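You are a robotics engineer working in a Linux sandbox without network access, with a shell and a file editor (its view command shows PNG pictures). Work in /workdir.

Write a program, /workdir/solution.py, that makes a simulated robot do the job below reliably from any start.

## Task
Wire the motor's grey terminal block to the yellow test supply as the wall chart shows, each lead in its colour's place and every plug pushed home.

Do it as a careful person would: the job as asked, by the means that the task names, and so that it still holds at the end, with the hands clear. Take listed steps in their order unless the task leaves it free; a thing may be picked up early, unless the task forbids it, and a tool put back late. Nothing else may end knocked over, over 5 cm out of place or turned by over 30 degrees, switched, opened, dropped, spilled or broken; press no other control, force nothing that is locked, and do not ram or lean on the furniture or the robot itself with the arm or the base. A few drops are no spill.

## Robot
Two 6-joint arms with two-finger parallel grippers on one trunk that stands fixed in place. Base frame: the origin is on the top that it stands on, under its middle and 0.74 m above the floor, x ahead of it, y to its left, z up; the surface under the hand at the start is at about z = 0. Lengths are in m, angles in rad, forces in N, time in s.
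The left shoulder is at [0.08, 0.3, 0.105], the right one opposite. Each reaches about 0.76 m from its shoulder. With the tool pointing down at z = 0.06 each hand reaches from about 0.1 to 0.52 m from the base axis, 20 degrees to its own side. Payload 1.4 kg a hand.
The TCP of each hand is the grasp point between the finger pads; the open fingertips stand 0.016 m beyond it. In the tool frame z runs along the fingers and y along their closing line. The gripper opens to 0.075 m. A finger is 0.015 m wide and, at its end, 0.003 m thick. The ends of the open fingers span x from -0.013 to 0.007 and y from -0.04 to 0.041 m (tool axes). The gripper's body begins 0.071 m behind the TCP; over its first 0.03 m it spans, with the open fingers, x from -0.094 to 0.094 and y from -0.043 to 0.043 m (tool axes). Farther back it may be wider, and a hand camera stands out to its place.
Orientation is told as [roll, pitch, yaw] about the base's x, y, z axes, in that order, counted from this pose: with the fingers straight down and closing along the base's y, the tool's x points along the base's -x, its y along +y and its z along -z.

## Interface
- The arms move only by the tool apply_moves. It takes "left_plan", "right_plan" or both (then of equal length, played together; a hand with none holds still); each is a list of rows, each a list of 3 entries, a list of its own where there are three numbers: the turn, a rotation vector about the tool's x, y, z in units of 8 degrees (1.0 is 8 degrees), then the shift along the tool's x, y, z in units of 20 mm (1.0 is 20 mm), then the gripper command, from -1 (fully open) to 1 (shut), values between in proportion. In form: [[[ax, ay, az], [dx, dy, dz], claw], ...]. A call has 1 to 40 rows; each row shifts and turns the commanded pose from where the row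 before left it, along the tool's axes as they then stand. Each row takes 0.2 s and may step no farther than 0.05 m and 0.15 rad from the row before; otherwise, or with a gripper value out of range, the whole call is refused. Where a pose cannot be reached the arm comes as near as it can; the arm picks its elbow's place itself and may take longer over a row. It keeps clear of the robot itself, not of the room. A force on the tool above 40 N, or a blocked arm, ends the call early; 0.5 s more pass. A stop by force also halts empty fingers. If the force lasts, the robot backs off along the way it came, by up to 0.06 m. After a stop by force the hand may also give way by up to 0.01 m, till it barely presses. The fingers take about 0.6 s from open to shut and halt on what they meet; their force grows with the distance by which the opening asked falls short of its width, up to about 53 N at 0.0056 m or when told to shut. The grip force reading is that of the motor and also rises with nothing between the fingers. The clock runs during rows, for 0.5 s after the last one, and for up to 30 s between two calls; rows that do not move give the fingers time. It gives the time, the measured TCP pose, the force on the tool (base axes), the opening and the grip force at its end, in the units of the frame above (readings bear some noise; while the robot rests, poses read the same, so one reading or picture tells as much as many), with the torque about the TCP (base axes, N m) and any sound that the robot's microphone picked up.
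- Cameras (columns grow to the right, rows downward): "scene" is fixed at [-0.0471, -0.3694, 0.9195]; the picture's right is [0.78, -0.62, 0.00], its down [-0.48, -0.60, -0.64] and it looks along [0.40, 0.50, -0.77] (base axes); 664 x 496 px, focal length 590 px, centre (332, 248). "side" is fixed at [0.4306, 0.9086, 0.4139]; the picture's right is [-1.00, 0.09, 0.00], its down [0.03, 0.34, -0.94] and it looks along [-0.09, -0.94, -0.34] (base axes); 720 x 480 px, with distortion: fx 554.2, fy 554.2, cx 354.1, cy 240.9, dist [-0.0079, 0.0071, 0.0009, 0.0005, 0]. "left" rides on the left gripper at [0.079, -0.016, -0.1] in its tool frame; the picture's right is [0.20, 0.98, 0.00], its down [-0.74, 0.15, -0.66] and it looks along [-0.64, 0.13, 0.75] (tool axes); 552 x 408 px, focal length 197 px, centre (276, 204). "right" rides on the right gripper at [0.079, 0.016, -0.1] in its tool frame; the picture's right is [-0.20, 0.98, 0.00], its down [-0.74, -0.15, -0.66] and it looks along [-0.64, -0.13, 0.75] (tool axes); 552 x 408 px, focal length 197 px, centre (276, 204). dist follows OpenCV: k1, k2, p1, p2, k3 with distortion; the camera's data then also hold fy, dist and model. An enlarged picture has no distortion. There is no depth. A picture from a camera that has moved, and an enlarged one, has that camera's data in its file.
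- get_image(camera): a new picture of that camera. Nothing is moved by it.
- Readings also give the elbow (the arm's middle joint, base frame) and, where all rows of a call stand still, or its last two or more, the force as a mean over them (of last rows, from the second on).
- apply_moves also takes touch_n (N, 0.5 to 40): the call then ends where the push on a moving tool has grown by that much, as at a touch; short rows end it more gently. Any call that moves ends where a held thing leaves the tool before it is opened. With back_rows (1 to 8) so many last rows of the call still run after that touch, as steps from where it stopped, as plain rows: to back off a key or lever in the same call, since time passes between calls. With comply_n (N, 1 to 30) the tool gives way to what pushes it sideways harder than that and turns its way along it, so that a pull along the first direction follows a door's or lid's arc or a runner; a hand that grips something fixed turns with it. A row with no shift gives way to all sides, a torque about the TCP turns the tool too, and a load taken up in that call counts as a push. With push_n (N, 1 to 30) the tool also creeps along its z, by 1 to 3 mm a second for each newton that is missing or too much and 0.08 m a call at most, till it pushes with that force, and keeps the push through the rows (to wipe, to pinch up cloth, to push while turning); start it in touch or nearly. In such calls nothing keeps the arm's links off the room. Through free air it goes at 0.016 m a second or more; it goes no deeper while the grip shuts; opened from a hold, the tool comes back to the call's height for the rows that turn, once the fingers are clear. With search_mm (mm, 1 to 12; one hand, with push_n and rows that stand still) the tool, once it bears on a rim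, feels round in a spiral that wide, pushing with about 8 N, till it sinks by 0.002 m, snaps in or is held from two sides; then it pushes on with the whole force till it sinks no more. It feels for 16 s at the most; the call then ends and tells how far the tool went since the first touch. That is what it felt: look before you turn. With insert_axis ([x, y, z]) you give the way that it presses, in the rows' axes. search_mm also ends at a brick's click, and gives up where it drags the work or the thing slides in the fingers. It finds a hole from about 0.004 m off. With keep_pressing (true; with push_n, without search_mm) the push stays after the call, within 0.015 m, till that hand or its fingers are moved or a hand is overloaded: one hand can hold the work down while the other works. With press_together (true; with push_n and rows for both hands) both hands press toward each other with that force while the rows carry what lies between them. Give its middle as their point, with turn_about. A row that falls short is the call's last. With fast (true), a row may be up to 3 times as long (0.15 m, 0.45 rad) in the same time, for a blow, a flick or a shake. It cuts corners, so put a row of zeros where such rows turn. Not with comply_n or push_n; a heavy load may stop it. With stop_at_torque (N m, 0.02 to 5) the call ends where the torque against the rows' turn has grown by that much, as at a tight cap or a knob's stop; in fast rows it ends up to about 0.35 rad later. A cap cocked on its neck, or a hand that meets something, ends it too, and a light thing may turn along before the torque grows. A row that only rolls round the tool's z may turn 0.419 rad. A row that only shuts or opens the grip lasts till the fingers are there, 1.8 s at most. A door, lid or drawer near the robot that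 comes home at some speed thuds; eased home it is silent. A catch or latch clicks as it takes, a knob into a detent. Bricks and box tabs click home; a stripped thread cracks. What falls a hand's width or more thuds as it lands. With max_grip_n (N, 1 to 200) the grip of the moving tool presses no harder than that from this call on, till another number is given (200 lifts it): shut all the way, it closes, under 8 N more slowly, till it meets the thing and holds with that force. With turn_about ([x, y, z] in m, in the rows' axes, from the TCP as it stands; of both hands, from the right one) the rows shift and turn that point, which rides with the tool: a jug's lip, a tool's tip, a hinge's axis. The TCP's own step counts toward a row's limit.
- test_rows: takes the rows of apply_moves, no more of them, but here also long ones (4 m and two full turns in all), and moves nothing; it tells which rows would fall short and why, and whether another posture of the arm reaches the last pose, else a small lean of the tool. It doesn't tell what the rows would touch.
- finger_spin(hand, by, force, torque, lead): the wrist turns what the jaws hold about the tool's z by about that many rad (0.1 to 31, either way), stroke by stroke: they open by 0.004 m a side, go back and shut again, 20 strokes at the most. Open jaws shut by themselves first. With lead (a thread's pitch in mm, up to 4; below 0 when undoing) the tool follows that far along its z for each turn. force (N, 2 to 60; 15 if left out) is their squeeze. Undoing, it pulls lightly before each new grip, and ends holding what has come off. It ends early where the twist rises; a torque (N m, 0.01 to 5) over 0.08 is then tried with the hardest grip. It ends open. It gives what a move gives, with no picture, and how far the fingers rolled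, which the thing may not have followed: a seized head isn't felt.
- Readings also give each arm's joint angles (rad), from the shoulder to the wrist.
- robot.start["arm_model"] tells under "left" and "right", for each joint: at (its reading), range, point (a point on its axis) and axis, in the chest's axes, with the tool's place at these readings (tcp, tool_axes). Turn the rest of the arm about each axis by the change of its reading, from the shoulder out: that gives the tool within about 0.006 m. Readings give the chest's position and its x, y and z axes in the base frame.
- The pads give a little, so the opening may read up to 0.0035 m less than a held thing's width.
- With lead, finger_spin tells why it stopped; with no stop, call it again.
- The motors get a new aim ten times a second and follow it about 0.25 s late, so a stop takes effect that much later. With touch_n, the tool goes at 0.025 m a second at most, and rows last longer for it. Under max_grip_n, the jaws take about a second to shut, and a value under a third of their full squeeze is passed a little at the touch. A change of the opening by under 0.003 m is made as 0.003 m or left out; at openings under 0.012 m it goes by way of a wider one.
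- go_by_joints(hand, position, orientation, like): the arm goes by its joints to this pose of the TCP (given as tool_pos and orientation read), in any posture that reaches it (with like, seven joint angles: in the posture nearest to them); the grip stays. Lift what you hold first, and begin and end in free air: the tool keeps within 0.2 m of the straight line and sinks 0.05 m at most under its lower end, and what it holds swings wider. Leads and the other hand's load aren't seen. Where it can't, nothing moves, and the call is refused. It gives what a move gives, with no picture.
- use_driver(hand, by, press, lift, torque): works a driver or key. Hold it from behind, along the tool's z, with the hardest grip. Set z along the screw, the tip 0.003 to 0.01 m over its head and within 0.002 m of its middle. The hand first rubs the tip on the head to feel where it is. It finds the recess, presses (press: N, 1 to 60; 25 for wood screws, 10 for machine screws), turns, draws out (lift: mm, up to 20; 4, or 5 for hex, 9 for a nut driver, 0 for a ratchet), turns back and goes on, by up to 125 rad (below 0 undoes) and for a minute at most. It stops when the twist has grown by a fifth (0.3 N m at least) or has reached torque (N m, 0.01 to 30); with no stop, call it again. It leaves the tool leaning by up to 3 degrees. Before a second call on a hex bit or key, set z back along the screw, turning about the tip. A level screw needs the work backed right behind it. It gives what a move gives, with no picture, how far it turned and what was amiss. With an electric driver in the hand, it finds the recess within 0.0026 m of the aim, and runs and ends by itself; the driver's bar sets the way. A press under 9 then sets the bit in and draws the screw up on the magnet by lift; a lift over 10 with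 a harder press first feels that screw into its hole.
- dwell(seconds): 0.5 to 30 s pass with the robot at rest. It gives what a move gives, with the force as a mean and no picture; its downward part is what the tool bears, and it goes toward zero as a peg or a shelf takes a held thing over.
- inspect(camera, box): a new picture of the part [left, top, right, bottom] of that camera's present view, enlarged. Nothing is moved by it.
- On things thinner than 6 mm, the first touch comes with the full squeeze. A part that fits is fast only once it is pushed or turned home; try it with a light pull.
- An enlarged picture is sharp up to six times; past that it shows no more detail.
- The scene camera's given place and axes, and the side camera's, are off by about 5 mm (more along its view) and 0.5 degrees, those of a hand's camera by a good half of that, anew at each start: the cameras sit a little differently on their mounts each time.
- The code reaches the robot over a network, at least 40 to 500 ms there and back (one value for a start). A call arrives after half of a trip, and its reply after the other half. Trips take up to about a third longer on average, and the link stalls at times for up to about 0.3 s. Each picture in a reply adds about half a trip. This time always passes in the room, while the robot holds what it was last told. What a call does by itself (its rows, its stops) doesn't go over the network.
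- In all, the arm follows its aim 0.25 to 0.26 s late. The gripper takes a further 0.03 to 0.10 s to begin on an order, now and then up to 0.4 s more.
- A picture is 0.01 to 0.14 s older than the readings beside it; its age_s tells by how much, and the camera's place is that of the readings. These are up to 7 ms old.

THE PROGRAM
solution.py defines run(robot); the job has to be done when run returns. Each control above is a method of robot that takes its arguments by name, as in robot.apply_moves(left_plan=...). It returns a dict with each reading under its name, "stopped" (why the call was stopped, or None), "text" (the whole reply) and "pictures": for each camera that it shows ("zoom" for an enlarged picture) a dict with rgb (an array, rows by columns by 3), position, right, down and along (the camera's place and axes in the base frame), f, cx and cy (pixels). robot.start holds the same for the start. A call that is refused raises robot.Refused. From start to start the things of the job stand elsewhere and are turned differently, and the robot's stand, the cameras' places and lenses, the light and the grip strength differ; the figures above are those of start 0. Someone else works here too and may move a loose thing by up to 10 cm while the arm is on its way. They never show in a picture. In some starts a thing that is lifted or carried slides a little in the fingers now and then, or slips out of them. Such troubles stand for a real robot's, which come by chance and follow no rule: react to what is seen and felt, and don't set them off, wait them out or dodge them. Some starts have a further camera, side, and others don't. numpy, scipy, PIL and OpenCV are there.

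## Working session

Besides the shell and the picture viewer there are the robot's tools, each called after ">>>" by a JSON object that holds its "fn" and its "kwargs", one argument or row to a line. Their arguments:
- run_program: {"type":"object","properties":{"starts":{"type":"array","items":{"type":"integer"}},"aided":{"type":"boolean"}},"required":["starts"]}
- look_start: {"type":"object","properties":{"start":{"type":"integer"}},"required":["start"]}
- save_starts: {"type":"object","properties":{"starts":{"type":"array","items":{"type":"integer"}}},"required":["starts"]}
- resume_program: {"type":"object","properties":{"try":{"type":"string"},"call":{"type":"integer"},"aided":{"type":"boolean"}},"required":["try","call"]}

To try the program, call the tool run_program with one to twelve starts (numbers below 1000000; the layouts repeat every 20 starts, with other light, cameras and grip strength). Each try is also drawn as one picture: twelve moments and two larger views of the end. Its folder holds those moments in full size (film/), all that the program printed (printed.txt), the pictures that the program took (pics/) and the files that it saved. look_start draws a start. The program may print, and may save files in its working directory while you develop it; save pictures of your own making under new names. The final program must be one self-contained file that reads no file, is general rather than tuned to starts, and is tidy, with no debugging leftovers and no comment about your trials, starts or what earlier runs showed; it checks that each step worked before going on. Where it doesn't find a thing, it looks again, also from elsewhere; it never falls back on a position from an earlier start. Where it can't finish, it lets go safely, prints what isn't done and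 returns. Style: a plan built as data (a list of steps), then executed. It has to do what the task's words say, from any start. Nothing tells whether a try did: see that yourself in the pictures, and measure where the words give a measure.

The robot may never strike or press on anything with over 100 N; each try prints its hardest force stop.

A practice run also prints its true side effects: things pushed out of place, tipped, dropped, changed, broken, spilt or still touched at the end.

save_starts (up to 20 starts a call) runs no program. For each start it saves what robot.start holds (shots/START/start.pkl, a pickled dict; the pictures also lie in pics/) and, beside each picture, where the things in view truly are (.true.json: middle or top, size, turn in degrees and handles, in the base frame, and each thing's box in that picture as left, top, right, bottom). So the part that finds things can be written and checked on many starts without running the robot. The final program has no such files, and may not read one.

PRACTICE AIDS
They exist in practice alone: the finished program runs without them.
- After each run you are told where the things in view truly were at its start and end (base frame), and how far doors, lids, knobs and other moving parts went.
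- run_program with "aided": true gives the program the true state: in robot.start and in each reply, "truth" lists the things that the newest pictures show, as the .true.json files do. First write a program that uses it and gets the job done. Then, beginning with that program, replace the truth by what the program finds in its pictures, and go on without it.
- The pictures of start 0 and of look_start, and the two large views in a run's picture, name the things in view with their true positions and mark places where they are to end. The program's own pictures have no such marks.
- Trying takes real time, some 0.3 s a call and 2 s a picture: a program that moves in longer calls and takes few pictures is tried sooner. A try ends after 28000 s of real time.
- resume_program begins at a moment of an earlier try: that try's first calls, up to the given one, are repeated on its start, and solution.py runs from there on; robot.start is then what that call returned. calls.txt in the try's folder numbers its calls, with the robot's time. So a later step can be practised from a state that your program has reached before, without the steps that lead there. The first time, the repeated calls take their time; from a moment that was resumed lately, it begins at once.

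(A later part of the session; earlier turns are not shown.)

>>> {"fn": "run_program", "kwargs": {
  "starts": [36,37,38,39,40,41,42,43]
}}

```text
start 36: the program ran to its end; ended at 1750 s after 1159 calls; force stops 0; side effects: none; picture: runs/022_start36/film.png
truly, at the start (base frame, m): black lead middle [0.178, 0.208, 0.005]; black plug middle [0.199, 0.395, 0.007], turned 132.0 degrees; black plug middle [0.187, 0.002, 0.006], turned -163.0 degrees; green lead middle [0.251, 0.119, 0.004]; green plug middle [0.173, 0.301, 0.006], turned -90.0 degrees; green plug middle [0.232, -0.009, 0.006], turned -55.0 degrees; brown lead middle [0.293, 0.2, 0.013]; brown plug middle [0.274, 0.383, 0.007], turned 12.0 degrees; brown plug middle [0.287, 0.006, 0.009], turned 124.0 degrees; blue lead middle [0.329, 0.202, 0.015]; blue plug middle [0.303, 0.384, 0.007], turned -106.0 degrees; blue plug middle [0.318, 0.002, 0.007], turned 92.0 degrees; inlet filter middle [0.415, -0.25, 0.014], turned -90.0 degrees; valve diaphragm middle [0.35, -0.275, 0.007], turned 90.0 degrees; valve plunger middle [0.337, -0.21, 0.019], turned 90.0 degrees; valve diaphragm middle [0.29, -0.275, 0.007], turned 90.0 degrees
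truly, at the end (base frame, m): black lead middle [0.361, 0.102, 0.044]; black plug middle [0.411, 0.075, 0.047], turned 148.0 degrees; black plug middle [0.41, 0.029, 0.047], turned -164.0 degrees; green lead middle [0.36, 0.122, 0.043]; green plug middle [0.415, -0.049, 0.047], turned 86.0 degrees; green plug middle [0.411, 0.235, 0.062], turned 151.0 degrees; brown lead middle [0.344, 0.219, 0.036]; brown plug middle [0.41, 0.318, 0.062], turned 171.0 degrees; brown plug middle [0.412, 0.118, 0.047], turned 128.0 degrees; blue lead middle [0.355, 0.108, 0.043]; blue plug middle [0.417, -0.008, 0.047], turned 70.0 degrees; blue plug middle [0.411, 0.273, 0.062], turned -152.0 degrees; valve diaphragm middle [0.35, -0.275, 0.007], turned 90.0 degrees; valve plunger middle [0.295, -0.21, 0.019], turned 90.0 degrees; valve plunger middle [0.337, -0.21, 0.019], turned 90.0 degrees; inlet filter middle [0.415, -0.25, 0.014], turned -90.0 degrees
The blue lead to B2: the arm stopped: stopped in row 3 (left hand): the held thing left the tool; the commanded pose is now the measured one
The blue lead to B2: the socket is out of reach

start 37: the program ran to its end; ended at 1833 s after 1111 calls; force stops 0; side effects: none; picture: runs/022_start37/film.png
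truly, at the start (base frame, m): black lead middle [0.217, 0.177, 0.01]; black plug middle [0.196, 0.38, 0.007], turned -38.0 degrees; black plug middle [0.2, -0.009, 0.006], turned -16.0 degrees; green lead middle [0.199, 0.03, 0.007]; green plug middle [0.165, 0.155, 0.008], turned 59.0 degrees; green plug middle [0.216, -0.127, 0.008], turned -145.0 degrees; brown lead middle [0.215, 0.037, 0.011]; brown plug middle [0.143, 0.245, 0.006], turned -71.0 degrees; brown plug middle [0.273, -0.139, 0.008], turned -86.0 degrees; blue lead middle [0.318, 0.173, 0.01]; blue plug middle [0.31, 0.38, 0.007], turned -37.0 degrees; blue plug middle [0.305, -0.006, 0.007], turned -74.0 degrees; inlet filter middle [0.415, -0.25, 0.014], turned -90.0 degrees; valve diaphragm middle [0.35, -0.275, 0.007], turned 90.0 degrees; valve plunger middle [0.337, -0.21, 0.019], turned 90.0 degrees; valve diaphragm middle [0.29, -0.275, 0.007], turned 90.0 degrees
truly, at the end (base frame, m): black lead middle [0.373, 0.121, 0.045]; black plug middle [0.41, 0.071, 0.047], turned -169.0 degrees; black plug middle [0.415, 0.035, 0.047], turned 91.0 degrees; green lead middle [0.376, 0.126, 0.055]; green plug middle [0.411, 0.236, 0.062], turned 137.0 degrees; green plug middle [0.414, -0.049, 0.047], turned 102.0 degrees; brown lead middle [0.355, 0.199, 0.048]; brown plug middle [0.411, 0.315, 0.062], turned -150.0 degrees; brown plug middle [0.41, 0.114, 0.047], turned -178.0 degrees; blue lead middle [0.376, 0.149, 0.056]; blue plug middle [0.412, -0.008, 0.047], turned 129.0 degrees; blue plug middle [0.41, 0.276, 0.062], turned 165.0 degrees; valve diaphragm middle [0.23, -0.275, 0.007], turned 90.0 degrees; valve diaphragm middle [0.29, -0.275, 0.007], turned 90.0 degrees; valve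 diaphragm middle [0.35, -0.275, 0.007], turned 90.0 degrees; valve plunger middle [0.253, -0.21, 0.019], turned 90.0 degrees

start 38: the program ran to its end; ended at 1537 s after 1144 calls; force stops 0; side effects: none; picture: runs/022_start38/film.png
truly, at the start (base frame, m): black lead middle [0.199, 0.492, 0.006]; black plug middle [0.188, 0.687, 0.006], turned -115.0 degrees; black plug middle [0.204, 0.301, 0.007], turned 70.0 degrees; green lead middle [0.196, 0.397, 0.005]; green plug middle [0.084, 0.505, 0.006], turned -45.0 degrees; green plug middle [0.172, 0.275, 0.007], turned -66.0 degrees; brown lead middle [0.104, 0.521, 0.019]; brown plug middle [0.067, 0.609, 0.006], turned 164.0 degrees; brown plug middle [0.134, 0.388, 0.007], turned 116.0 degrees; blue lead middle [0.337, 0.505, 0.01]; blue plug middle [0.31, 0.681, 0.006], turned -36.0 degrees; blue plug middle [0.317, 0.302, 0.006], turned 79.0 degrees; valve plunger middle [0.337, 0.09, 0.019], turned 90.0 degrees; valve plunger middle [0.295, 0.09, 0.019], turned 90.0 degrees; valve leaflet middle [0.594, -0.135, 0.133], turned -90.0 degrees; inlet filter middle [0.415, 0.05, 0.014], turned -90.0 degrees
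truly, at the end (base frame, m): black lead middle [0.348, 0.312, 0.04]; black plug middle [0.414, 0.367, 0.049], turned -105.0 degrees; black plug middle [0.411, 0.333, 0.047], turned 146.0 degrees; green lead middle [0.363, 0.374, 0.043]; green plug middle [0.411, 0.245, 0.047], turned -169.0 degrees; green plug middle [0.415, 0.528, 0.062], turned -85.0 degrees; brown lead middle [0.336, 0.531, 0.046]; brown plug middle [0.411, 0.619, 0.062], turned 160.0 degrees; brown plug middle [0.411, 0.416, 0.047], turned 159.0 degrees; blue lead middle [0.347, 0.4, 0.034]; blue plug middle [0.414, 0.57, 0.062], turned -102.0 degrees; blue plug middle [0.41, 0.289, 0.047], turned 163.0 degrees; valve plunger middle [0.295, 0.09, 0.019], turned 90.0 degrees; valve plunger middle [0.253, 0.09, 0.019], turned 90.0 degrees; valve plunger middle [0.337, 0.09, 0.019], turned 90.0 degrees; valve diaphragm middle [0.29, 0.025, 0.007], turned 90.0 degrees
The black lead to B1: the arm stopped: stopped in row 1 (left hand): the held thing left the tool; the commanded pose is now the measured one
The black lead to B1: the lead is not between the fingers

start 39: the program ran to its end; ended at 2697 s after 1789 calls; force stops 2, the hardest at 50 N; side effects: none; picture: runs/022_start39/film.png
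truly, at the start (base frame, m): black lead middle [0.175, 0.216, 0.014]; black plug middle [0.24, 0.383, 0.005], turned -69.0 degrees; black plug middle [0.141, 0.058, 0.007], turned -161.0 degrees; green lead middle [0.171, 0.128, 0.004]; green plug middle [0.173, 0.313, 0.006], turned 167.0 degrees; green plug middle [0.183, -0.036, 0.006], turned -89.0 degrees; brown lead middle [0.234, 0.145, 0.007]; brown plug middle [0.14, 0.238, 0.006], turned -149.0 degrees; brown plug middle [0.357, 0.049, 0.007], turned -155.0 degrees; blue lead middle [0.274, 0.049, 0.008]; blue plug middle [0.371, 0.166, 0.006], turned -15.0 degrees; inlet filter middle [0.415, -0.25, 0.014], turned -90.0 degrees; valve diaphragm middle [0.35, -0.275, 0.007], turned 90.0 degrees; valve plunger middle [0.337, -0.21, 0.019], turned 90.0 degrees; valve diaphragm middle [0.29, -0.275, 0.007], turned 90.0 degrees; valve plunger middle [0.295, -0.21, 0.019], turned 90.0 degrees
truly, at the end (base frame, m): black lead middle [0.268, 0.13, 0.021]; black plug middle [0.285, 0.008, 0.008], turned 87.0 degrees; black plug middle [0.326, 0.122, 0.018], turned 109.0 degrees; green lead middle [0.363, 0.119, 0.039]; green plug middle [0.415, -0.049, 0.047], turned 90.0 degrees; green plug middle [0.41, 0.233, 0.062], turned -179.0 degrees; brown lead middle [0.324, 0.212, 0.022]; brown plug middle [0.41, 0.317, 0.062], turned 177.0 degrees; brown plug middle [0.325, 0.145, 0.005], turned 142.0 degrees; blue lead middle [0.381, 0.108, 0.05]; blue plug middle [0.418, -0.008, 0.047], turned 50.0 degrees; blue plug middle [0.411, 0.272, 0.062], turned -139.0 degrees; valve diaphragm middle [0.29, -0.275, 0.007], turned 90.0 degrees; valve diaphragm middle [0.35, -0.275, 0.007], turned 90.0 degrees;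 valve plunger middle [0.253, -0.21, 0.019], turned 90.0 degrees; valve plunger middle [0.295, -0.21, 0.019], turned 90.0 degrees
The green lead to E: the way is out of reach
The blue lead to N: the arm stopped: stopped in row 9 (left hand): the force on the tool passed its limit at 50 N (the readings are from after the stop); the commanded pose is now the measured one
The blue lead to B2: the arm stopped: stopped in row 3 (left hand): the held thing left the tool; the commanded pose is now the measured one
The blue lead to B2: the arm stopped: stopped in row 3 (left hand): the force on the tool passed its limit at 40 N (the readings are from after the stop); the commanded pose is now the measured one
The black lead to B1: the cord cannot be taken
The black lead to B1: the lead is not between the fingers
Not done: the black lead is not plugged into B1.

start 40: the program ran to its end; ended at 1986 s after 1364 calls; force stops 0; side effects: none; picture: runs/022_start40/film.png
truly, at the start (base frame, m): black lead middle [0.14, 0.167, 0.002]; black plug middle [0.145, 0.347, 0.006], turned 152.0 degrees; black plug middle [0.154, -0.049, 0.006], turned 72.0 degrees; green lead middle [0.156, 0.215, 0.011]; green plug middle [0.22, 0.353, 0.006], turned 112.0 degrees; green plug middle [0.106, 0.017, 0.007], turned 41.0 degrees; brown lead middle [0.244, 0.049, 0.006]; brown plug middle [0.189, 0.211, 0.007], turned -120.0 degrees; brown plug middle [0.185, -0.084, 0.007], turned 36.0 degrees; blue lead middle [0.246, 0.197, 0.005]; blue plug middle [0.298, 0.318, 0.007], turned 35.0 degrees; blue plug middle [0.084, 0.096, 0.007], turned 65.0 degrees; inlet filter middle [0.365, -0.3, 0.014], turned -90.0 degrees; valve diaphragm middle [0.3, -0.325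, 0.007], turned 90.0 degrees; valve plunger middle [0.287, -0.26, 0.019], turned 90.0 degrees; valve plunger middle [0.245, -0.26, 0.019], turned 90.0 degrees
truly, at the end (base frame, m): black lead middle [0.324, 0.077, 0.039]; black plug middle [0.364, 0.026, 0.047], turned 110.0 degrees; black plug middle [0.366, -0.016, 0.047], turned 80.0 degrees; green lead middle [0.305, 0.05, 0.042]; green plug middle [0.36, -0.105, 0.047], turned -165.0 degrees; green plug middle [0.36, 0.183, 0.062], turned 177.0 degrees; brown lead middle [0.303, 0.156, 0.047]; brown plug middle [0.361, 0.066, 0.047], turned 161.0 degrees; brown plug middle [0.36, 0.266, 0.062], turned -164.0 degrees; blue lead middle [0.333, 0.118, 0.055]; blue plug middle [0.361, -0.059, 0.047], turned 141.0 degrees; blue plug middle [0.36, 0.226, 0.064], turned 167.0 degrees; valve diaphragm middle [0.24, -0.325, 0.007], turned 90.0 degrees; valve diaphragm middle [0.18, -0.325, 0.007], turned 90.0 degrees; valve diaphragm middle [0.3, -0.325, 0.007], turned 90.0 degrees; valve plunger middle [0.245, -0.26, 0.019], turned 90.0 degrees
The black lead to F2: the plug is not between the fingers
The brown lead to F1: the arm stopped: stopped in row 6 (left hand): the held thing left the tool; the commanded pose is now the measured one

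start 41: the program ran to its end; ended at 1834 s after 1326 calls; force stops 0; side effects: none; picture: runs/022_start41/film.png
truly, at the start (base frame, m): black lead middle [0.232, 0.179, 0.006]; black plug middle [0.174, 0.316, 0.007], turned -43.0 degrees; black plug middle [0.173, 0.21, 0.007], turned -87.0 degrees; green lead middle [0.261, 0.178, 0.008]; green plug middle [0.233, 0.381, 0.007], turned -46.0 degrees; green plug middle [0.237, -0.008, 0.006], turned -13.0 degrees; brown lead middle [0.123, -0.04, 0.005]; brown plug middle [0.056, 0.163, 0.006], turned -88.0 degrees; brown plug middle [0.195, -0.179, 0.008], turned -81.0 degrees; blue lead middle [0.273, -0.057, 0.008]; blue plug middle [0.401, -0.195, 0.007], turned 179.0 degrees; inlet filter middle [0.415, -0.25, 0.014], turned -90.0 degrees; valve diaphragm middle [0.35, -0.275, 0.007], turned 90.0 degrees; valve plunger middle [0.337, -0.21, 0.019], turned 90.0 degrees; valve diaphragm middle [0.29, -0.275, 0.007], turned 90.0 degrees; valve leaflet middle [0.594, -0.435, 0.133], turned -90.0 degrees
truly, at the end (base frame, m): black lead middle [0.373, 0.136, 0.048]; black plug middle [0.411, 0.032, 0.047], turned 150.0 degrees; black plug middle [0.412, 0.076, 0.047], turned 126.0 degrees; green lead middle [0.366, 0.122, 0.053]; green plug middle [0.416, -0.05, 0.047], turned 73.0 degrees; green plug middle [0.412, 0.236, 0.062], turned 138.0 degrees; brown lead middle [0.371, 0.186, 0.056]; brown plug middle [0.41, 0.316, 0.062], turned -172.0 degrees; brown plug middle [0.416, 0.119, 0.047], turned 83.0 degrees; blue lead middle [0.355, 0.137, 0.044]; blue plug middle [0.41, 0.274, 0.062], turned -168.0 degrees; blue plug middle [0.41, -0.012, 0.047], turned -177.0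 degrees; valve diaphragm middle [0.23, -0.275, 0.007], turned 90.0 degrees; valve diaphragm middle [0.29, -0.275, 0.007], turned 90.0 degrees; valve diaphragm middle [0.35, -0.275, 0.007], turned 90.0 degrees; inlet filter middle [0.415, -0.25, 0.014], turned -90.0 degrees
The brown lead to F1: the arm stopped: out of reach
The blue lead to B2: the arm stopped: stopped in row 3 (left hand): the held thing left the tool; the commanded pose is now the measured one

start 42: the program ran to its end; ended at 1590 s after 1163 calls; force stops 0; side effects: none; picture: runs/022_start42/film.png
truly, at the start (base frame, m): black lead middle [0.234, 0.564, 0.013]; black plug middle [0.345, 0.678, 0.005], turned -35.0 degrees; black plug middle [0.121, 0.501, 0.006], turned 162.0 degrees; green lead middle [0.182, 0.269, 0.004]; green plug middle [0.173, 0.446, 0.007], turned -115.0 degrees; green plug middle [0.33, 0.179, 0.007], turned 131.0 degrees; brown lead middle [0.261, 0.475, 0.009]; brown plug middle [0.265, 0.684, 0.007], turned -95.0 degrees; brown plug middle [0.262, 0.294, 0.01], turned -88.0 degrees; blue lead middle [0.182, 0.321, 0.003]; blue plug middle [0.173, 0.533, 0.005], turned -6.0 degrees; blue plug middle [0.163, 0.133, 0.006], turned -43.0 degrees; valve plunger middle [0.337, 0.09, 0.019], turned 90.0 degrees; valve leaflet middle [0.594, -0.135, 0.133], turned -90.0 degrees; inlet filter middle [0.415, 0.05, 0.014], turned -90.0 degrees; valve diaphragm middle [0.35, 0.025, 0.007], turned 90.0 degrees
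truly, at the end (base frame, m): black lead middle [0.359, 0.402, 0.045]; black plug middle [0.41, 0.331, 0.047], turned 164.0 degrees; black plug middle [0.41, 0.373, 0.047], turned 165.0 degrees; green lead middle [0.35, 0.378, 0.039]; green plug middle [0.41, 0.532, 0.062], turned -166.0 degrees; green plug middle [0.411, 0.245, 0.047], turned -164.0 degrees; brown lead middle [0.366, 0.503, 0.045]; brown plug middle [0.41, 0.415, 0.047], turned 174.0 degrees; brown plug middle [0.414, 0.612, 0.062], turned -95.0 degrees; blue lead middle [0.371, 0.412, 0.047]; blue plug middle [0.413, 0.57, 0.062], turned -110.0 degrees; blue plug middle [0.411, 0.286, 0.047], turned -150.0 degrees; valve plunger middle [0.337, 0.09, 0.019], turned 90.0 degrees; inlet filter middle [0.415, 0.05, 0.014], turned -90.0 degrees; valve diaphragm middle [0.29, 0.025, 0.007], turned 90.0 degrees; valve diaphragm middle [0.35, 0.025, 0.007], turned 90.0 degrees
The blue lead to B2: no rack can be reached to turn the plug on

start 43: the program ran to its end; ended at 1962 s after 1429 calls; force stops 0; side effects: none; picture: runs/022_start43/film.png
truly, at the start (base frame, m): black lead middle [0.188, 0.205, 0.006]; black plug middle [0.165, 0.301, 0.009], turned 120.0 degrees; black plug middle [0.36, 0.137, 0.007], turned 177.0 degrees; green lead middle [0.196, 0.158, 0.01]; green plug middle [0.139, 0.372, 0.007], turned -63.0 degrees; green plug middle [0.249, -0.016, 0.009], turned -77.0 degrees; brown lead middle [0.241, 0.298, 0.009]; brown plug middle [0.267, 0.494, 0.007], turned -172.0 degrees; brown plug middle [0.263, 0.101, 0.006], turned -150.0 degrees; blue lead middle [0.352, 0.306, 0.004]; blue plug middle [0.318, 0.485, 0.006], turned 23.0 degrees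; blue plug middle [0.318, 0.098, 0.006], turned 47.0 degrees; valve diaphragm middle [0.35, -0.175, 0.007], turned 90.0 degrees; inlet filter middle [0.415, -0.15, 0.014], turned -90.0 degrees; valve leaflet middle [0.594, -0.335, 0.133], turned -90.0 degrees; valve diaphragm middle [0.29, -0.175, 0.007], turned 90.0 degrees
truly, at the end (base frame, m): black lead middle [0.327, 0.216, 0.028]; black plug middle [0.412, 0.175, 0.047], turned 135.0 degrees; black plug middle [0.41, 0.132, 0.047], turned 161.0 degrees; green lead middle [0.356, 0.18, 0.048]; green plug middle [0.414, 0.05, 0.047], turned 104.0 degrees; green plug middle [0.41, 0.333, 0.062], turned -176.0 degrees; brown lead middle [0.341, 0.295, 0.038]; brown plug middle [0.411, 0.419, 0.062], turned 154.0 degrees; brown plug middle [0.41, 0.215, 0.047], turned 167.0 degrees; blue lead middle [0.372, 0.232, 0.059]; blue plug middle [0.41, 0.089, 0.047], turned 166.0 degrees; blue plug middle [0.41, 0.376, 0.062], turned 169.0 degrees; valve diaphragm middle [0.23, -0.175, 0.007], turned 90.0 degrees; valve diaphragm middle [0.29, -0.175, 0.007], turned 90.0 degrees; valve diaphragm middle [0.35, -0.175, 0.007], turned 90.0 degrees; valve plunger middle [0.253, -0.11, 0.019], turned 90.0 degrees
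The blue lead to B2: the plug is not between the fingers
The blue lead to B2: the arm stopped: stopped in row 7 (left hand): the arm was blocked; the commanded pose is now the measured one
```

```bash
cd /workdir; ls; ls runs | tail -12; wc -l src/*.py
```

```text
__pycache__
an1.py
an2.py
an3.py
bias.py
calls.py
cmdq.py
cov.pkl
cov.py
cov2.py
ds.py
e1.py
e2.py
e3.py
e4.py
e5.py
ed.py
fh.py
fits.py
g.sh
harness.py
held.pkl
heldfit.pkl
heldset.py
land.py
lib.py
mk.sh
mock.py
mont.py
nog.py
obs0.pkl
obs1.pkl
obs3.pkl
old_prog.py
pecks.pkl
pecks.py
pics
pinch.py
pk2.py
pk3.py
prog.py
pushes.py
pv.py
rp.py
runs
shots
solution.py
src
src_020
src_021
start0
summ.py
t1.py
t10.py
t11.py
t12.py
t13.py
t14.py
t15.py
t16.py
t17.py
t18.py
t2.py
t20.py
t21.py
t22.py
t23.py
t3.py
t4.py
t5.py
t6.py
t7.py
t8.py
t9.py
tcal.py
tgr.py
th.py
th2.py
th3.py
tilts.py
tpi.py
tpi2.py
v
021_start32
021_start33
021_start34
021_start35
022_start36
022_start37
022_start38
022_start39
022_start40
022_start41
022_start42
022_start43
   106 src/a_head.py
   250 src/b_arm.py
   133 src/c_view.py
   272 src/d_plug.py
   133 src/e_bench.py
   308 src/f_job.py
   333 src/g_handler.py
   301 src/h_wirer.py
    53 src/i_plan.py
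    48 src/z_data.py
    13 src/z_dev.py
    23 src/z_self.py
  1973 total
```

```bash
cd /workdir; python3 summ.py 022_start39
```

```text
== 022_start39
 S
[85 t145 p42] black F2: e PICK@92(129,67,6 c0.77 o0.026 t-75) w11.9 -76 P16g9 11 INS@124 11 11 11 * DONE
[164 t256 p56] black B1: S e PICK@197(218,375,6 c2.36 o0.026 t-90) w12.3 -91 P16g9 17 INS@229 17 17 16 * 17 * DONE
[295 t431 p89] green E: e e PICK@309(163,-31,6 c0.38 o0.026 t90 X) w12.3 !!@321 pick the way is out of reach;
[327 t484 p96] green E: e e PICK@341(218,109,6 c0.77 o0.026 t-75 X) w11.9 -78? P16g8 16 INS@374 15 16 15 * 15 * DONE
[432 t624 p116] blue N: e e PICK@446(328,155,6 c2.18 o0.026 t-90) w12.3 -92 P16 !!@463 pivot the arm stopped: stopped in row 9 (left hand): the force on the ;
[469 t697 p124] blue N: e e S e PICK@516(161,-42,6 c0.35 o0.026 t90) w11.9 92 P16g9 13 INS@552 13 13 COVERED SWEEP 13 13 13 * DONE
[605 t892 p165] brown F1: e e S e e FETCH@659(114,251,6) w2.8
[674 t1001 p193] brown F1: e e PICK@688(197,116,6 c2.94 o0.026 t90) w11.9 93 P16g8 16 INS@719 16 16 16 * DONE
[752 t1114 p210] brown L: S e FETCH@785(160,219,6) c w1.0
[815 t1214 p233] brown L: e PICK@822(255,154,6 c0.38 o0.026 t90) w11.9 91 P16g8 15 INS@857 16 15 15 * DONE
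[894 t1320 p247] blue B2: e S e FETCH@934(204,269,6) w3.2
[953 t1412 p269] blue B2: e PICK@960(272,195,13 c2.11 o0.021 t90) w11.5 62? P24g9 99 P24g10 !!@1002 pivot the arm stopped: stopped in row 3 (left hand): the held thing le;
[1005 t1492 p275] blue B2: e S e PICK@1045(283,382,13 c1.83 o0.026 t-75) w13.3 -95? P16g9 15 INS@1077 15 15 15 * !!@1110 press the arm stopped: stopped in row 3 (left hand): the force on the ;
[1116 t1650 p308] blue B2: e S e FETCH@1165(277,66,6) c w2.4
[1192 t1778 p338] green FR: e PICK@1199(163,126,6 c0.46 o0.026 t75) w11.9 56 P32g8 31 INS@1232 32 32 32 * DONE
[1273 t1894 p352] blue B2: e S e PICK@1322(230,169,6 c5.98 o0.021 t-90) w12.3 -90 P16g8 15 P28g8 28 INS@1375 28 28 COVERED SWEEP 28 28 COVERED SWEEP 28 28 COVERED SWEEP 28 28 28 * DONE CHECK(-0.5 0.85) CHECK(-1.6 0.85) CHECK(-0.2 0.89) CHECK(-2.7 0.88) CHECK(-2.1 0.73) CHECK(9.4 0.65)(8.3 0.59) CHECK(-2.8 0.85) CHECK(-2.6 0.89)
[1516 t2244 p422] black B1: e S FETCH@1558() c c c !!@1585 fetch the cord cannot be taken;
[1588 t2367 p457] black B1: S FETCH@1614() c c c w4.2
[1662 t2490 p485] black B1: e S e FETCH@1702(337,116,12) c w0.0 !!@1720 fetch the lead is not between the fingers;
[1723 t2584 p511] black B1: e S e FETCH@1763(337,116,11) c w2.4 END t2697
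```

```bash
cd /workdir; cat src/a_head.py src/b_arm.py
```

```text
"""Wire the motor's terminal block to the test supply as the wall chart shows.

One arm does the work. It calibrates itself on the sockets, then takes the plugs one by one:
it picks a plug up by its rear end, turns it upright in the fingers by leaning its pin on the
side of a wooden rack, guides the pin into its socket by eye and pushes it home.
"""
from collections import Counter, defaultdict, namedtuple
from contextlib import suppress
from copy import copy
from itertools import product

import cv2
import numpy as np
from scipy.optimize import least_squares
from scipy.sparse.csgraph import dijkstra
from scipy.spatial import cKDTree, distance_matrix
from scipy.spatial.transform import Rotation

# The parts' dimensions (m).
SOCKET_PITCH, DISC_RADIUS, RING_HEIGHT = 0.042, 0.008, 0.0008
SUPPLY_TOP, BLOCK_TOP = 0.055, 0.040
RACK_TOP, RACK_LENGTH, RACK_WIDTH, RACK_PITCH, RACK_HOLE = 0.024, 0.15, 0.025, 0.038, 0.0023
BODY_RADIUS, BODY_LENGTH, PIN_RADIUS, PIN_LENGTH, TIP_RADIUS = 0.00645, 0.031, 0.002, 0.018, 0.0013
BOSS_FROM_REAR, BOSS_REACH, BOSS_RADIUS, REAR_RADIUS, REAR_HOLE = 0.020, 0.0155, 0.003, 0.006, 0.0022
CORD_LENGTH = 0.42

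SOCKETS = ('L', 'N', 'E', 'F1', 'F2', 'B1', 'B2', 'FR')
UP = np.array([0.0, 0.0, 1.0])


class Trouble(Exception):
    """A step did not work out."""


class Snag(Trouble):
    """Something holds the hand back."""


# ---------------------------------------------------------------------------- geometry

def unit(v):
    return v / np.linalg.norm(v, axis=-1, keepdims=True)


def dot(a, b):
    return np.sum(a * b, axis=-1)


def apply(matrix, vector):
    return np.einsum('...ij,...j->...i', matrix, np.asarray(vector, float))


def stack(*parts):
    return np.stack(np.broadcast_arrays(*parts), axis=-1)


def level(angle):
    """The horizontal unit vector with this heading."""
    return stack(np.cos(angle), np.sin(angle), 0.0)


def heading(v):
    return np.arctan2(v[..., 1], v[..., 0])


def turn(axis, angle):
    """Rotation matrices about the x (0), y (1) or z (2) axis."""
    matrix = np.zeros(np.shape(angle) + (3, 3))
    i, j = (axis + 1) % 3, (axis + 2) % 3
    matrix[..., axis, axis] = 1
    matrix[..., i, i] = matrix[..., j, j] = np.cos(angle)
    matrix[..., j, i] = np.sin(angle)
    matrix[..., i, j] = -np.sin(angle)
    return matrix


def from_vector(vector):
    return Rotation.from_rotvec(vector).as_matrix()


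def to_vector(matrix):
    return Rotation.from_matrix(matrix).as_rotvec()


def grid(*values):
    """All combinations of the values, as one flat array for each."""
    return [axis.ravel() for axis in np.meshgrid(*values, indexing='ij')]


def from_segment(points, start, end):
    """The distances of a set of points from a line segment."""
    points, way = points - start[..., None, :], (end - start)[..., None, :]
    return np.linalg.norm(points - np.clip(dot(points, way) / dot(way, way), 0, 1)[..., None] * way, axis=-1)


def search(score, starts, spread, rounds=9, size=300):
    """The best parameters and their score: the best starts are varied at random, ever less."""
    random, tried = np.random.default_rng(0), np.asarray(starts, float)
    for shrink in np.geomspace(1, 0.04, rounds):
        best = tried[np.argsort(-score(tried))[:10]]
        changes = shrink * np.asarray(spread) * random.normal(size=(size, len(spread)))
        tried = np.vstack([best, best[random.integers(len(best), size=size)] + changes])
    scores = score(tried)
    return tried[np.argmax(scores)], scores.max()


# ---------------------------------------------------------------------------- the arm

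HANG = np.diag([-1.0, 1.0, -1.0])
SHOULDER, UPPER_ARM = np.array([0.02, 0, 0.105]), np.array([0, 0, 0.264])
FOREARM, WRIST_LINK = np.array([0.245, 0, 0.06]), np.array([0, 0, -0.074])
WRIST_TO_TCP = np.array([0.044, 0, 0.1663])
LOWEST = np.array([-2.58, -1.536, 0.035, -1.536, -1.536, -2.059])
HIGHEST = np.array([2.58, 2.059, 3.054, 1.536, 1.536, 2.059])
STIFFNESS = np.array([80.0, 80, 80, 10, 10, 10])
FRICTION = np.array([5, 13, 9, 10, 9, 7]) / 1000
SHAKE = np.outer([1.8, -1.6, 1.3, -1.1, 0.9, -0.7, 0.4, 0], FRICTION * [1, 1, -1, 1, -1, 1])
USUAL_ERRORS = np.r_[np.zeros(6), 0.02, 0, 0.03, 0.01]
OPEN = 0.075
FINGER = np.array([  # along a finger from its end: z, the lowest and the highest x, and the thickness
    (0.016, -0.005, 0.007, 0.003), (0.004, -0.017, 0.007, 0.005), (-0.008, -0.029, 0.008, 0.007),
    (-0.022, -0.043, 0.009, 0.011), (-0.036, -0.06, 0.011, 0.016), (-0.046, -0.096, 0.012, 0.018)])
PALM = np.vstack([stack(*grid(np.linspace(-0.096, 0.012, 5), np.linspace(-0.045, 0.045, 5), -0.062)),
                  stack(*grid((0.05, 0.094), (-0.03, 0, 0.03), -0.09))])
BULK = np.array([  # balls that the robot keeps off its own body: x, y, z in the tool frame, and the radius
    (0, 0.02, 0.004, 0.008), (0, -0.02, 0.004, 0.008), (-0.067, 0.043, -0.065, 0.03), (-0.067, -0.043, -0.065, 0.03),
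    (-0.004, 0.053, -0.056, 0.014), (-0.004, -0.053, -0.056, 0.014), (-0.056, 0, -0.159, 0.042),
    (0.084, -0.02, -0.107, 0.018)])
TRUNK = ((np.array([0.025, 0, 0]), np.array([-0.127, 0, 0.4]), 0.033),  # its pole and foot: two ends and a radius
         (np.array([-0.019, 0, 0]), np.array([-0.019, 0, 0.029]), 0.072))


def finger_profile(z):
    return [np.interp(-z, -FINGER[:, 0], column) for column in FINGER.T[1:]]


def fingers_meet(points, opening, spare):
    """Which of the points, in the tool frame, lie between or in the fingers."""
    x, y, z = np.moveaxis(points, -1, 0)
    low, high, thickness = finger_profile(z)
    return (x > low - spare) & (x < high + spare) & (np.abs(y) < opening / 2 + thickness + spare) & (z < 0.016 + spare)


class Arm:
    """One arm. Joints and poses are true ones; the calibration links them to the readings."""

    def __init__(self, robot, hand):
        self.robot, self.hand = robot, hand
        self.side = 1 if hand == 'left' else -1
        self.base = np.array([0.06, 0.3 * self.side, 0])
        self.errors, self.bias = USUAL_ERRORS, np.zeros(6)
        self.reply = robot.start
        self.aim = None
        self.opening = OPEN

    def links(self, q):
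        """The elbow, the wrist's two joints and the tool's axes."""
        plane = turn(2, q[..., 0])
        elbow = self.base + apply(plane, SHOULDER + apply(turn(1, q[..., 1]), UPPER_ARM))
        knuckle = elbow + apply(plane @ turn(1, q[..., 1] + q[..., 2] - np.pi / 2), FOREARM)
        bent = plane @ turn(1, q[..., 1:4].sum(-1) - np.pi)
        axes = bent @ turn(0, q[..., 4]) @ turn(2, q[..., 5]) @ HANG
        return elbow, knuckle, knuckle + apply(bent, WRIST_LINK), axes

    def forward(self, q):
        wrist, axes = self.links(q)[2:]
        return wrist + apply(axes, WRIST_TO_TCP), axes

    def inverse(self, place, axes):
        """The joints for a pose; the elbow is straight where it is out of reach."""
        wrist = place - apply(axes, WRIST_TO_TCP) - self.base
        yaw = heading(wrist)
        local = turn(2, -yaw) @ axes @ HANG
        pitch = np.arctan2(local[..., 0, 2], local[..., 2, 2])
        out = np.hypot(wrist[..., 0], wrist[..., 1]) - WRIST_LINK[2] * np.sin(pitch) - SHOULDER[0]
        high = wrist[..., 2] - WRIST_LINK[2] * np.cos(pitch) - SHOULDER[2]
        upper, fore, span = UPPER_ARM[2], np.linalg.norm(FOREARM), np.hypot(out, high)
        cosines = np.array([(upper ** 2 + span ** 2 - fore ** 2) / (2 * upper * span),
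                            (span ** 2 - upper ** 2 - fore ** 2) / (2 * upper * fore)]).clip(-1, 1)
        shoulder = np.arctan2(out, high) - np.arccos(cosines[0])
        elbow = np.arctan2(FOREARM[2], FOREARM[0]) + np.arccos(cosines[1])
        return stack(yaw, shoulder, elbow, pitch + np.pi - shoulder - elbow,
                     np.arcsin(np.clip(-local[..., 1, 2], -1, 1)),
                     np.arctan2(local[..., 1, 0], local[..., 1, 1]))

    def error(self, q, errors=None):
        """True minus read joints: an offset for each, and a sag under the arm's weight."""
        errors = self.errors if errors is None else errors
        elbow, knuckle, wrist, axes = self.links(q)
        out, palm = level(q[..., 0]), wrist + 0.07 * axes[..., 2]
        levers = stack(0.0, dot(elbow + knuckle - 2 * self.base, out) / 2, dot(knuckle - elbow, out),
                       dot(palm - knuckle, out), dot(wrist - palm, np.cross(UP, out)), 0.0)
        return errors[:6] + levers * np.r_[0, errors[6:], 0]

    def margin(self, q):
        """How far the joints are from their ends, from a straight elbow and from a touch of the body (rad)."""
        read = q - self.error(q)
        elbow, _, wrist, axes = self.links(read)
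        shoulder = self.base + apply(turn(2, read[..., 0]), SHOULDER)
        balls = wrist[..., None, :] + (WRIST_TO_TCP + BULK[:, :3] * [1, self.side, 1]) @ np.swapaxes(axes, -1, -2)
        gap = np.min([(from_segment(balls, start, end) - radius - BULK[:, 3]).min(-1) for start, end, radius in (
            (self.base, shoulder, 0.047), (shoulder, elbow, 0.041), *TRUNK)], 0)
        ends = np.minimum(read - LOWEST, HIGHEST - read).min(-1)
        return np.min([ends, read[..., 2] - 0.5, 10 * (gap - 0.004)], 0)

    def jacobian(self, q, point):
        place, axes = self.forward(q + np.vstack([np.zeros(6), 1e-5 * np.eye(6)]))
        moved = place + apply(axes, point)
        return (moved[1:] - moved[0]).T / 1e-5

    def outline(self, q, opening):
        """Points on the hand's surface, in the base frame."""
        z, share, side = grid((0.016, 0.01, 0.004, -0.002, -0.008, -0.022, -0.036, -0.046), (0, 0.5, 1), (-1, 1))
        low, high, thickness = finger_profile(z)
        points = np.vstack([stack(low + share * (high - low), side * (opening / 2 + thickness), z), PALM])
        place, axes = self.forward(q)
        return place[..., None, :] + points @ np.swapaxes(axes, -1, -2)

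    def reading(self, name):
        return self.reply[f'{self.hand}_{name}']

    def read_pose(self):
        axes = Rotation.from_euler('xyz', self.reading('orientation')).as_matrix() @ HANG
        return np.array(self.reading('tool_pos')), axes

    def joints(self):
        read = self.inverse(*self.read_pose())
        return read + self.error(read)

    def pose(self):
        return self.forward(self.joints())

    def command(self, q):
        """The pose to ask for so that the joints truly come to q."""
        return self.forward(q - self.error(q - self.error(q)) - self.bias)

    def jump(self, q):
        """Go to q by the joints; the commanded pose is known afresh from there."""
        place, axes = self.command(q)
        angles = Rotation.from_matrix(axes @ HANG).as_euler('xyz')
        self.reply = self.robot.go_by_joints(
            hand=self.hand, position=place.tolist(), orientation=angles.tolist())
        self.aim = q

    def rows(self, path):
        places, axes = self.command(np.vstack([self.aim, *path]))
        back = np.swapaxes(axes[:-1], -1, -2)
        turns = to_vector(back @ axes[1:]) / np.radians(8)
        shifts = apply(back, np.diff(places, axis=0)) / 0.02
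        claw = float(1 - 2 * self.opening / OPEN)
        return [[a.tolist(), b.tolist(), claw] for a, b in zip(turns, shifts)]

    def play(self, path, **options):
        """Run through these joints, one row each, and return the replies' text."""
        text = ''
        for first in range(0, len(path), 40):
            part = path[first:first + 40]
            self.reply = self.robot.apply_moves(**{f'{self.hand}_plan': self.rows(part)}, **options)
            self.aim = part[-1]
            text += self.reply['text']
            if self.reply['stopped'] or 'out of reach' in self.reply['text']:
                reason = self.reply['stopped'] or 'out of reach'
                self.aim = self.joints()
                with suppress(self.robot.Refused):
                    self.jump(self.aim)
                raise Trouble(f'the arm stopped: {reason}')
        return text

    def through(self, *goals, step=0.04, start=None):
        """A path through the goals, straight in the joints, with rows of at most step."""
        path, last = [], self.aim if start is None else start
        for goal in goals:
            places, axes = self.forward(np.linspace(last, goal, 17))
            shift = np.linalg.norm(np.diff(places, axis=0), axis=1).max()
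            spin = np.linalg.norm(to_vector(np.swapaxes(axes[:-1], 1, 2) @ axes[1:]), axis=1).max()
            count = int(16 * max(shift / step, spin / 0.14)) + 1
            path += list(np.linspace(last, goal, count + 1)[1:])
            last = goal
        return path

    def shifted(self, q, shift):
        """The joints with the tool shifted; it leans outward as far as the wrist needs."""
        place, axes = self.forward(q)
        leans = np.array([0] + [sign * angle for angle in np.arange(0.05, 0.8, 0.05) for sign in (-1, 1)])
        plane = turn(2, q[0])
        options = self.inverse(place + shift, plane @ turn(1, leans) @ plane.T @ axes)
        usable = np.flatnonzero(self.margin(options) > 0.02)
        if not usable.size:
            raise Trouble('the way is out of reach')
        return options[usable[0]]

    def line(self, q, shift, step=0.02):
        """A straight path that begins at q."""
        count = int(np.linalg.norm(shift) / 0.02) + 1
        goals = [self.shifted(q, shift * (k + 1) / count) for k in range(count)]
        return [q] + self.through(*goals, step=step, start=q)

    def settle(self, q):
        """Go to q with a fading shake, which frees the joints of their friction and shows their bias."""
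        for _ in range(2):
            self.play(self.through(q + SHAKE[0], step=0.02) + list(q + SHAKE[1:]))
            change = np.clip(self.joints() - q + self.bias, -0.03, 0.03) - self.bias
            self.bias, self.aim = self.bias + change, q + change
            if np.all(np.abs(change) < 0.7 * FRICTION):
                break

    def glide(self, path, load=0.0):
        """Run through a path, leading each joint by its friction and by this load (N m)."""
        steps = np.diff([2 * path[0] - path[1], *path], axis=0)
        lead = FRICTION * np.tanh(8 * steps / (np.abs(steps).max(1, keepdims=True) + 1e-9))
        self.play(self.through(*(path + lead + load / STIFFNESS)))

    def place_of(self, point):
        place, axes = self.pose()
        return place + axes @ point

    def relax(self):
        """Ask for the joints as they are, so that the arm pushes on nothing."""
        self.play(self.through(self.joints()))

    def trim(self, point, goal, way=None, within=0.0005):
        """Bend the wrist until a point of the tool would come to the goal by going on this way.

        Without a way, it is the one that the shoulder alone gives. Tells whether it had to.
        """
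        for count in range(7):
            q = self.joints()
            rates = self.jacobian(q, point)
            rates = stack(rates[:, 3], rates[:, 4], rates[:, 1] if way is None else way)
            bend = np.linalg.solve(rates, goal - self.place_of(point))[:2]
            wanted = np.abs(bend) * np.linalg.norm(rates[:, :2], axis=0) > within
            if not wanted.any() or np.abs(bend).max() > 0.15:
                break
            lead = np.sign(bend) * np.maximum(np.sign(bend) * (self.aim - q)[3:5], 0.6 * FRICTION[3:5])
            q[3:5] += wanted * (bend + lead)
            self.play([q])
        self.relax()
        return count > 0

    def nod(self, point, height, tries=3):
        """Bring a point of the tool to this height by the shoulder alone."""
        for _ in range(tries):
            q, miss = self.joints(), height - self.place_of(point)[2]
            if abs(miss) < 0.002:
                break
            change = miss / self.jacobian(q, point)[2, 1]
            goal = self.aim.copy()
            goal[1] = q[1] + change + np.sign(change) * max(np.sign(change) * (self.aim - q)[1], FRICTION[1])
            self.play(self.through(goal, step=0.005) + [goal])

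    def grip(self, opening, force=200):
        self.opening = opening
        self.play([self.aim] * 2, max_grip_n=force)
        return self.reading('grip_width')
```

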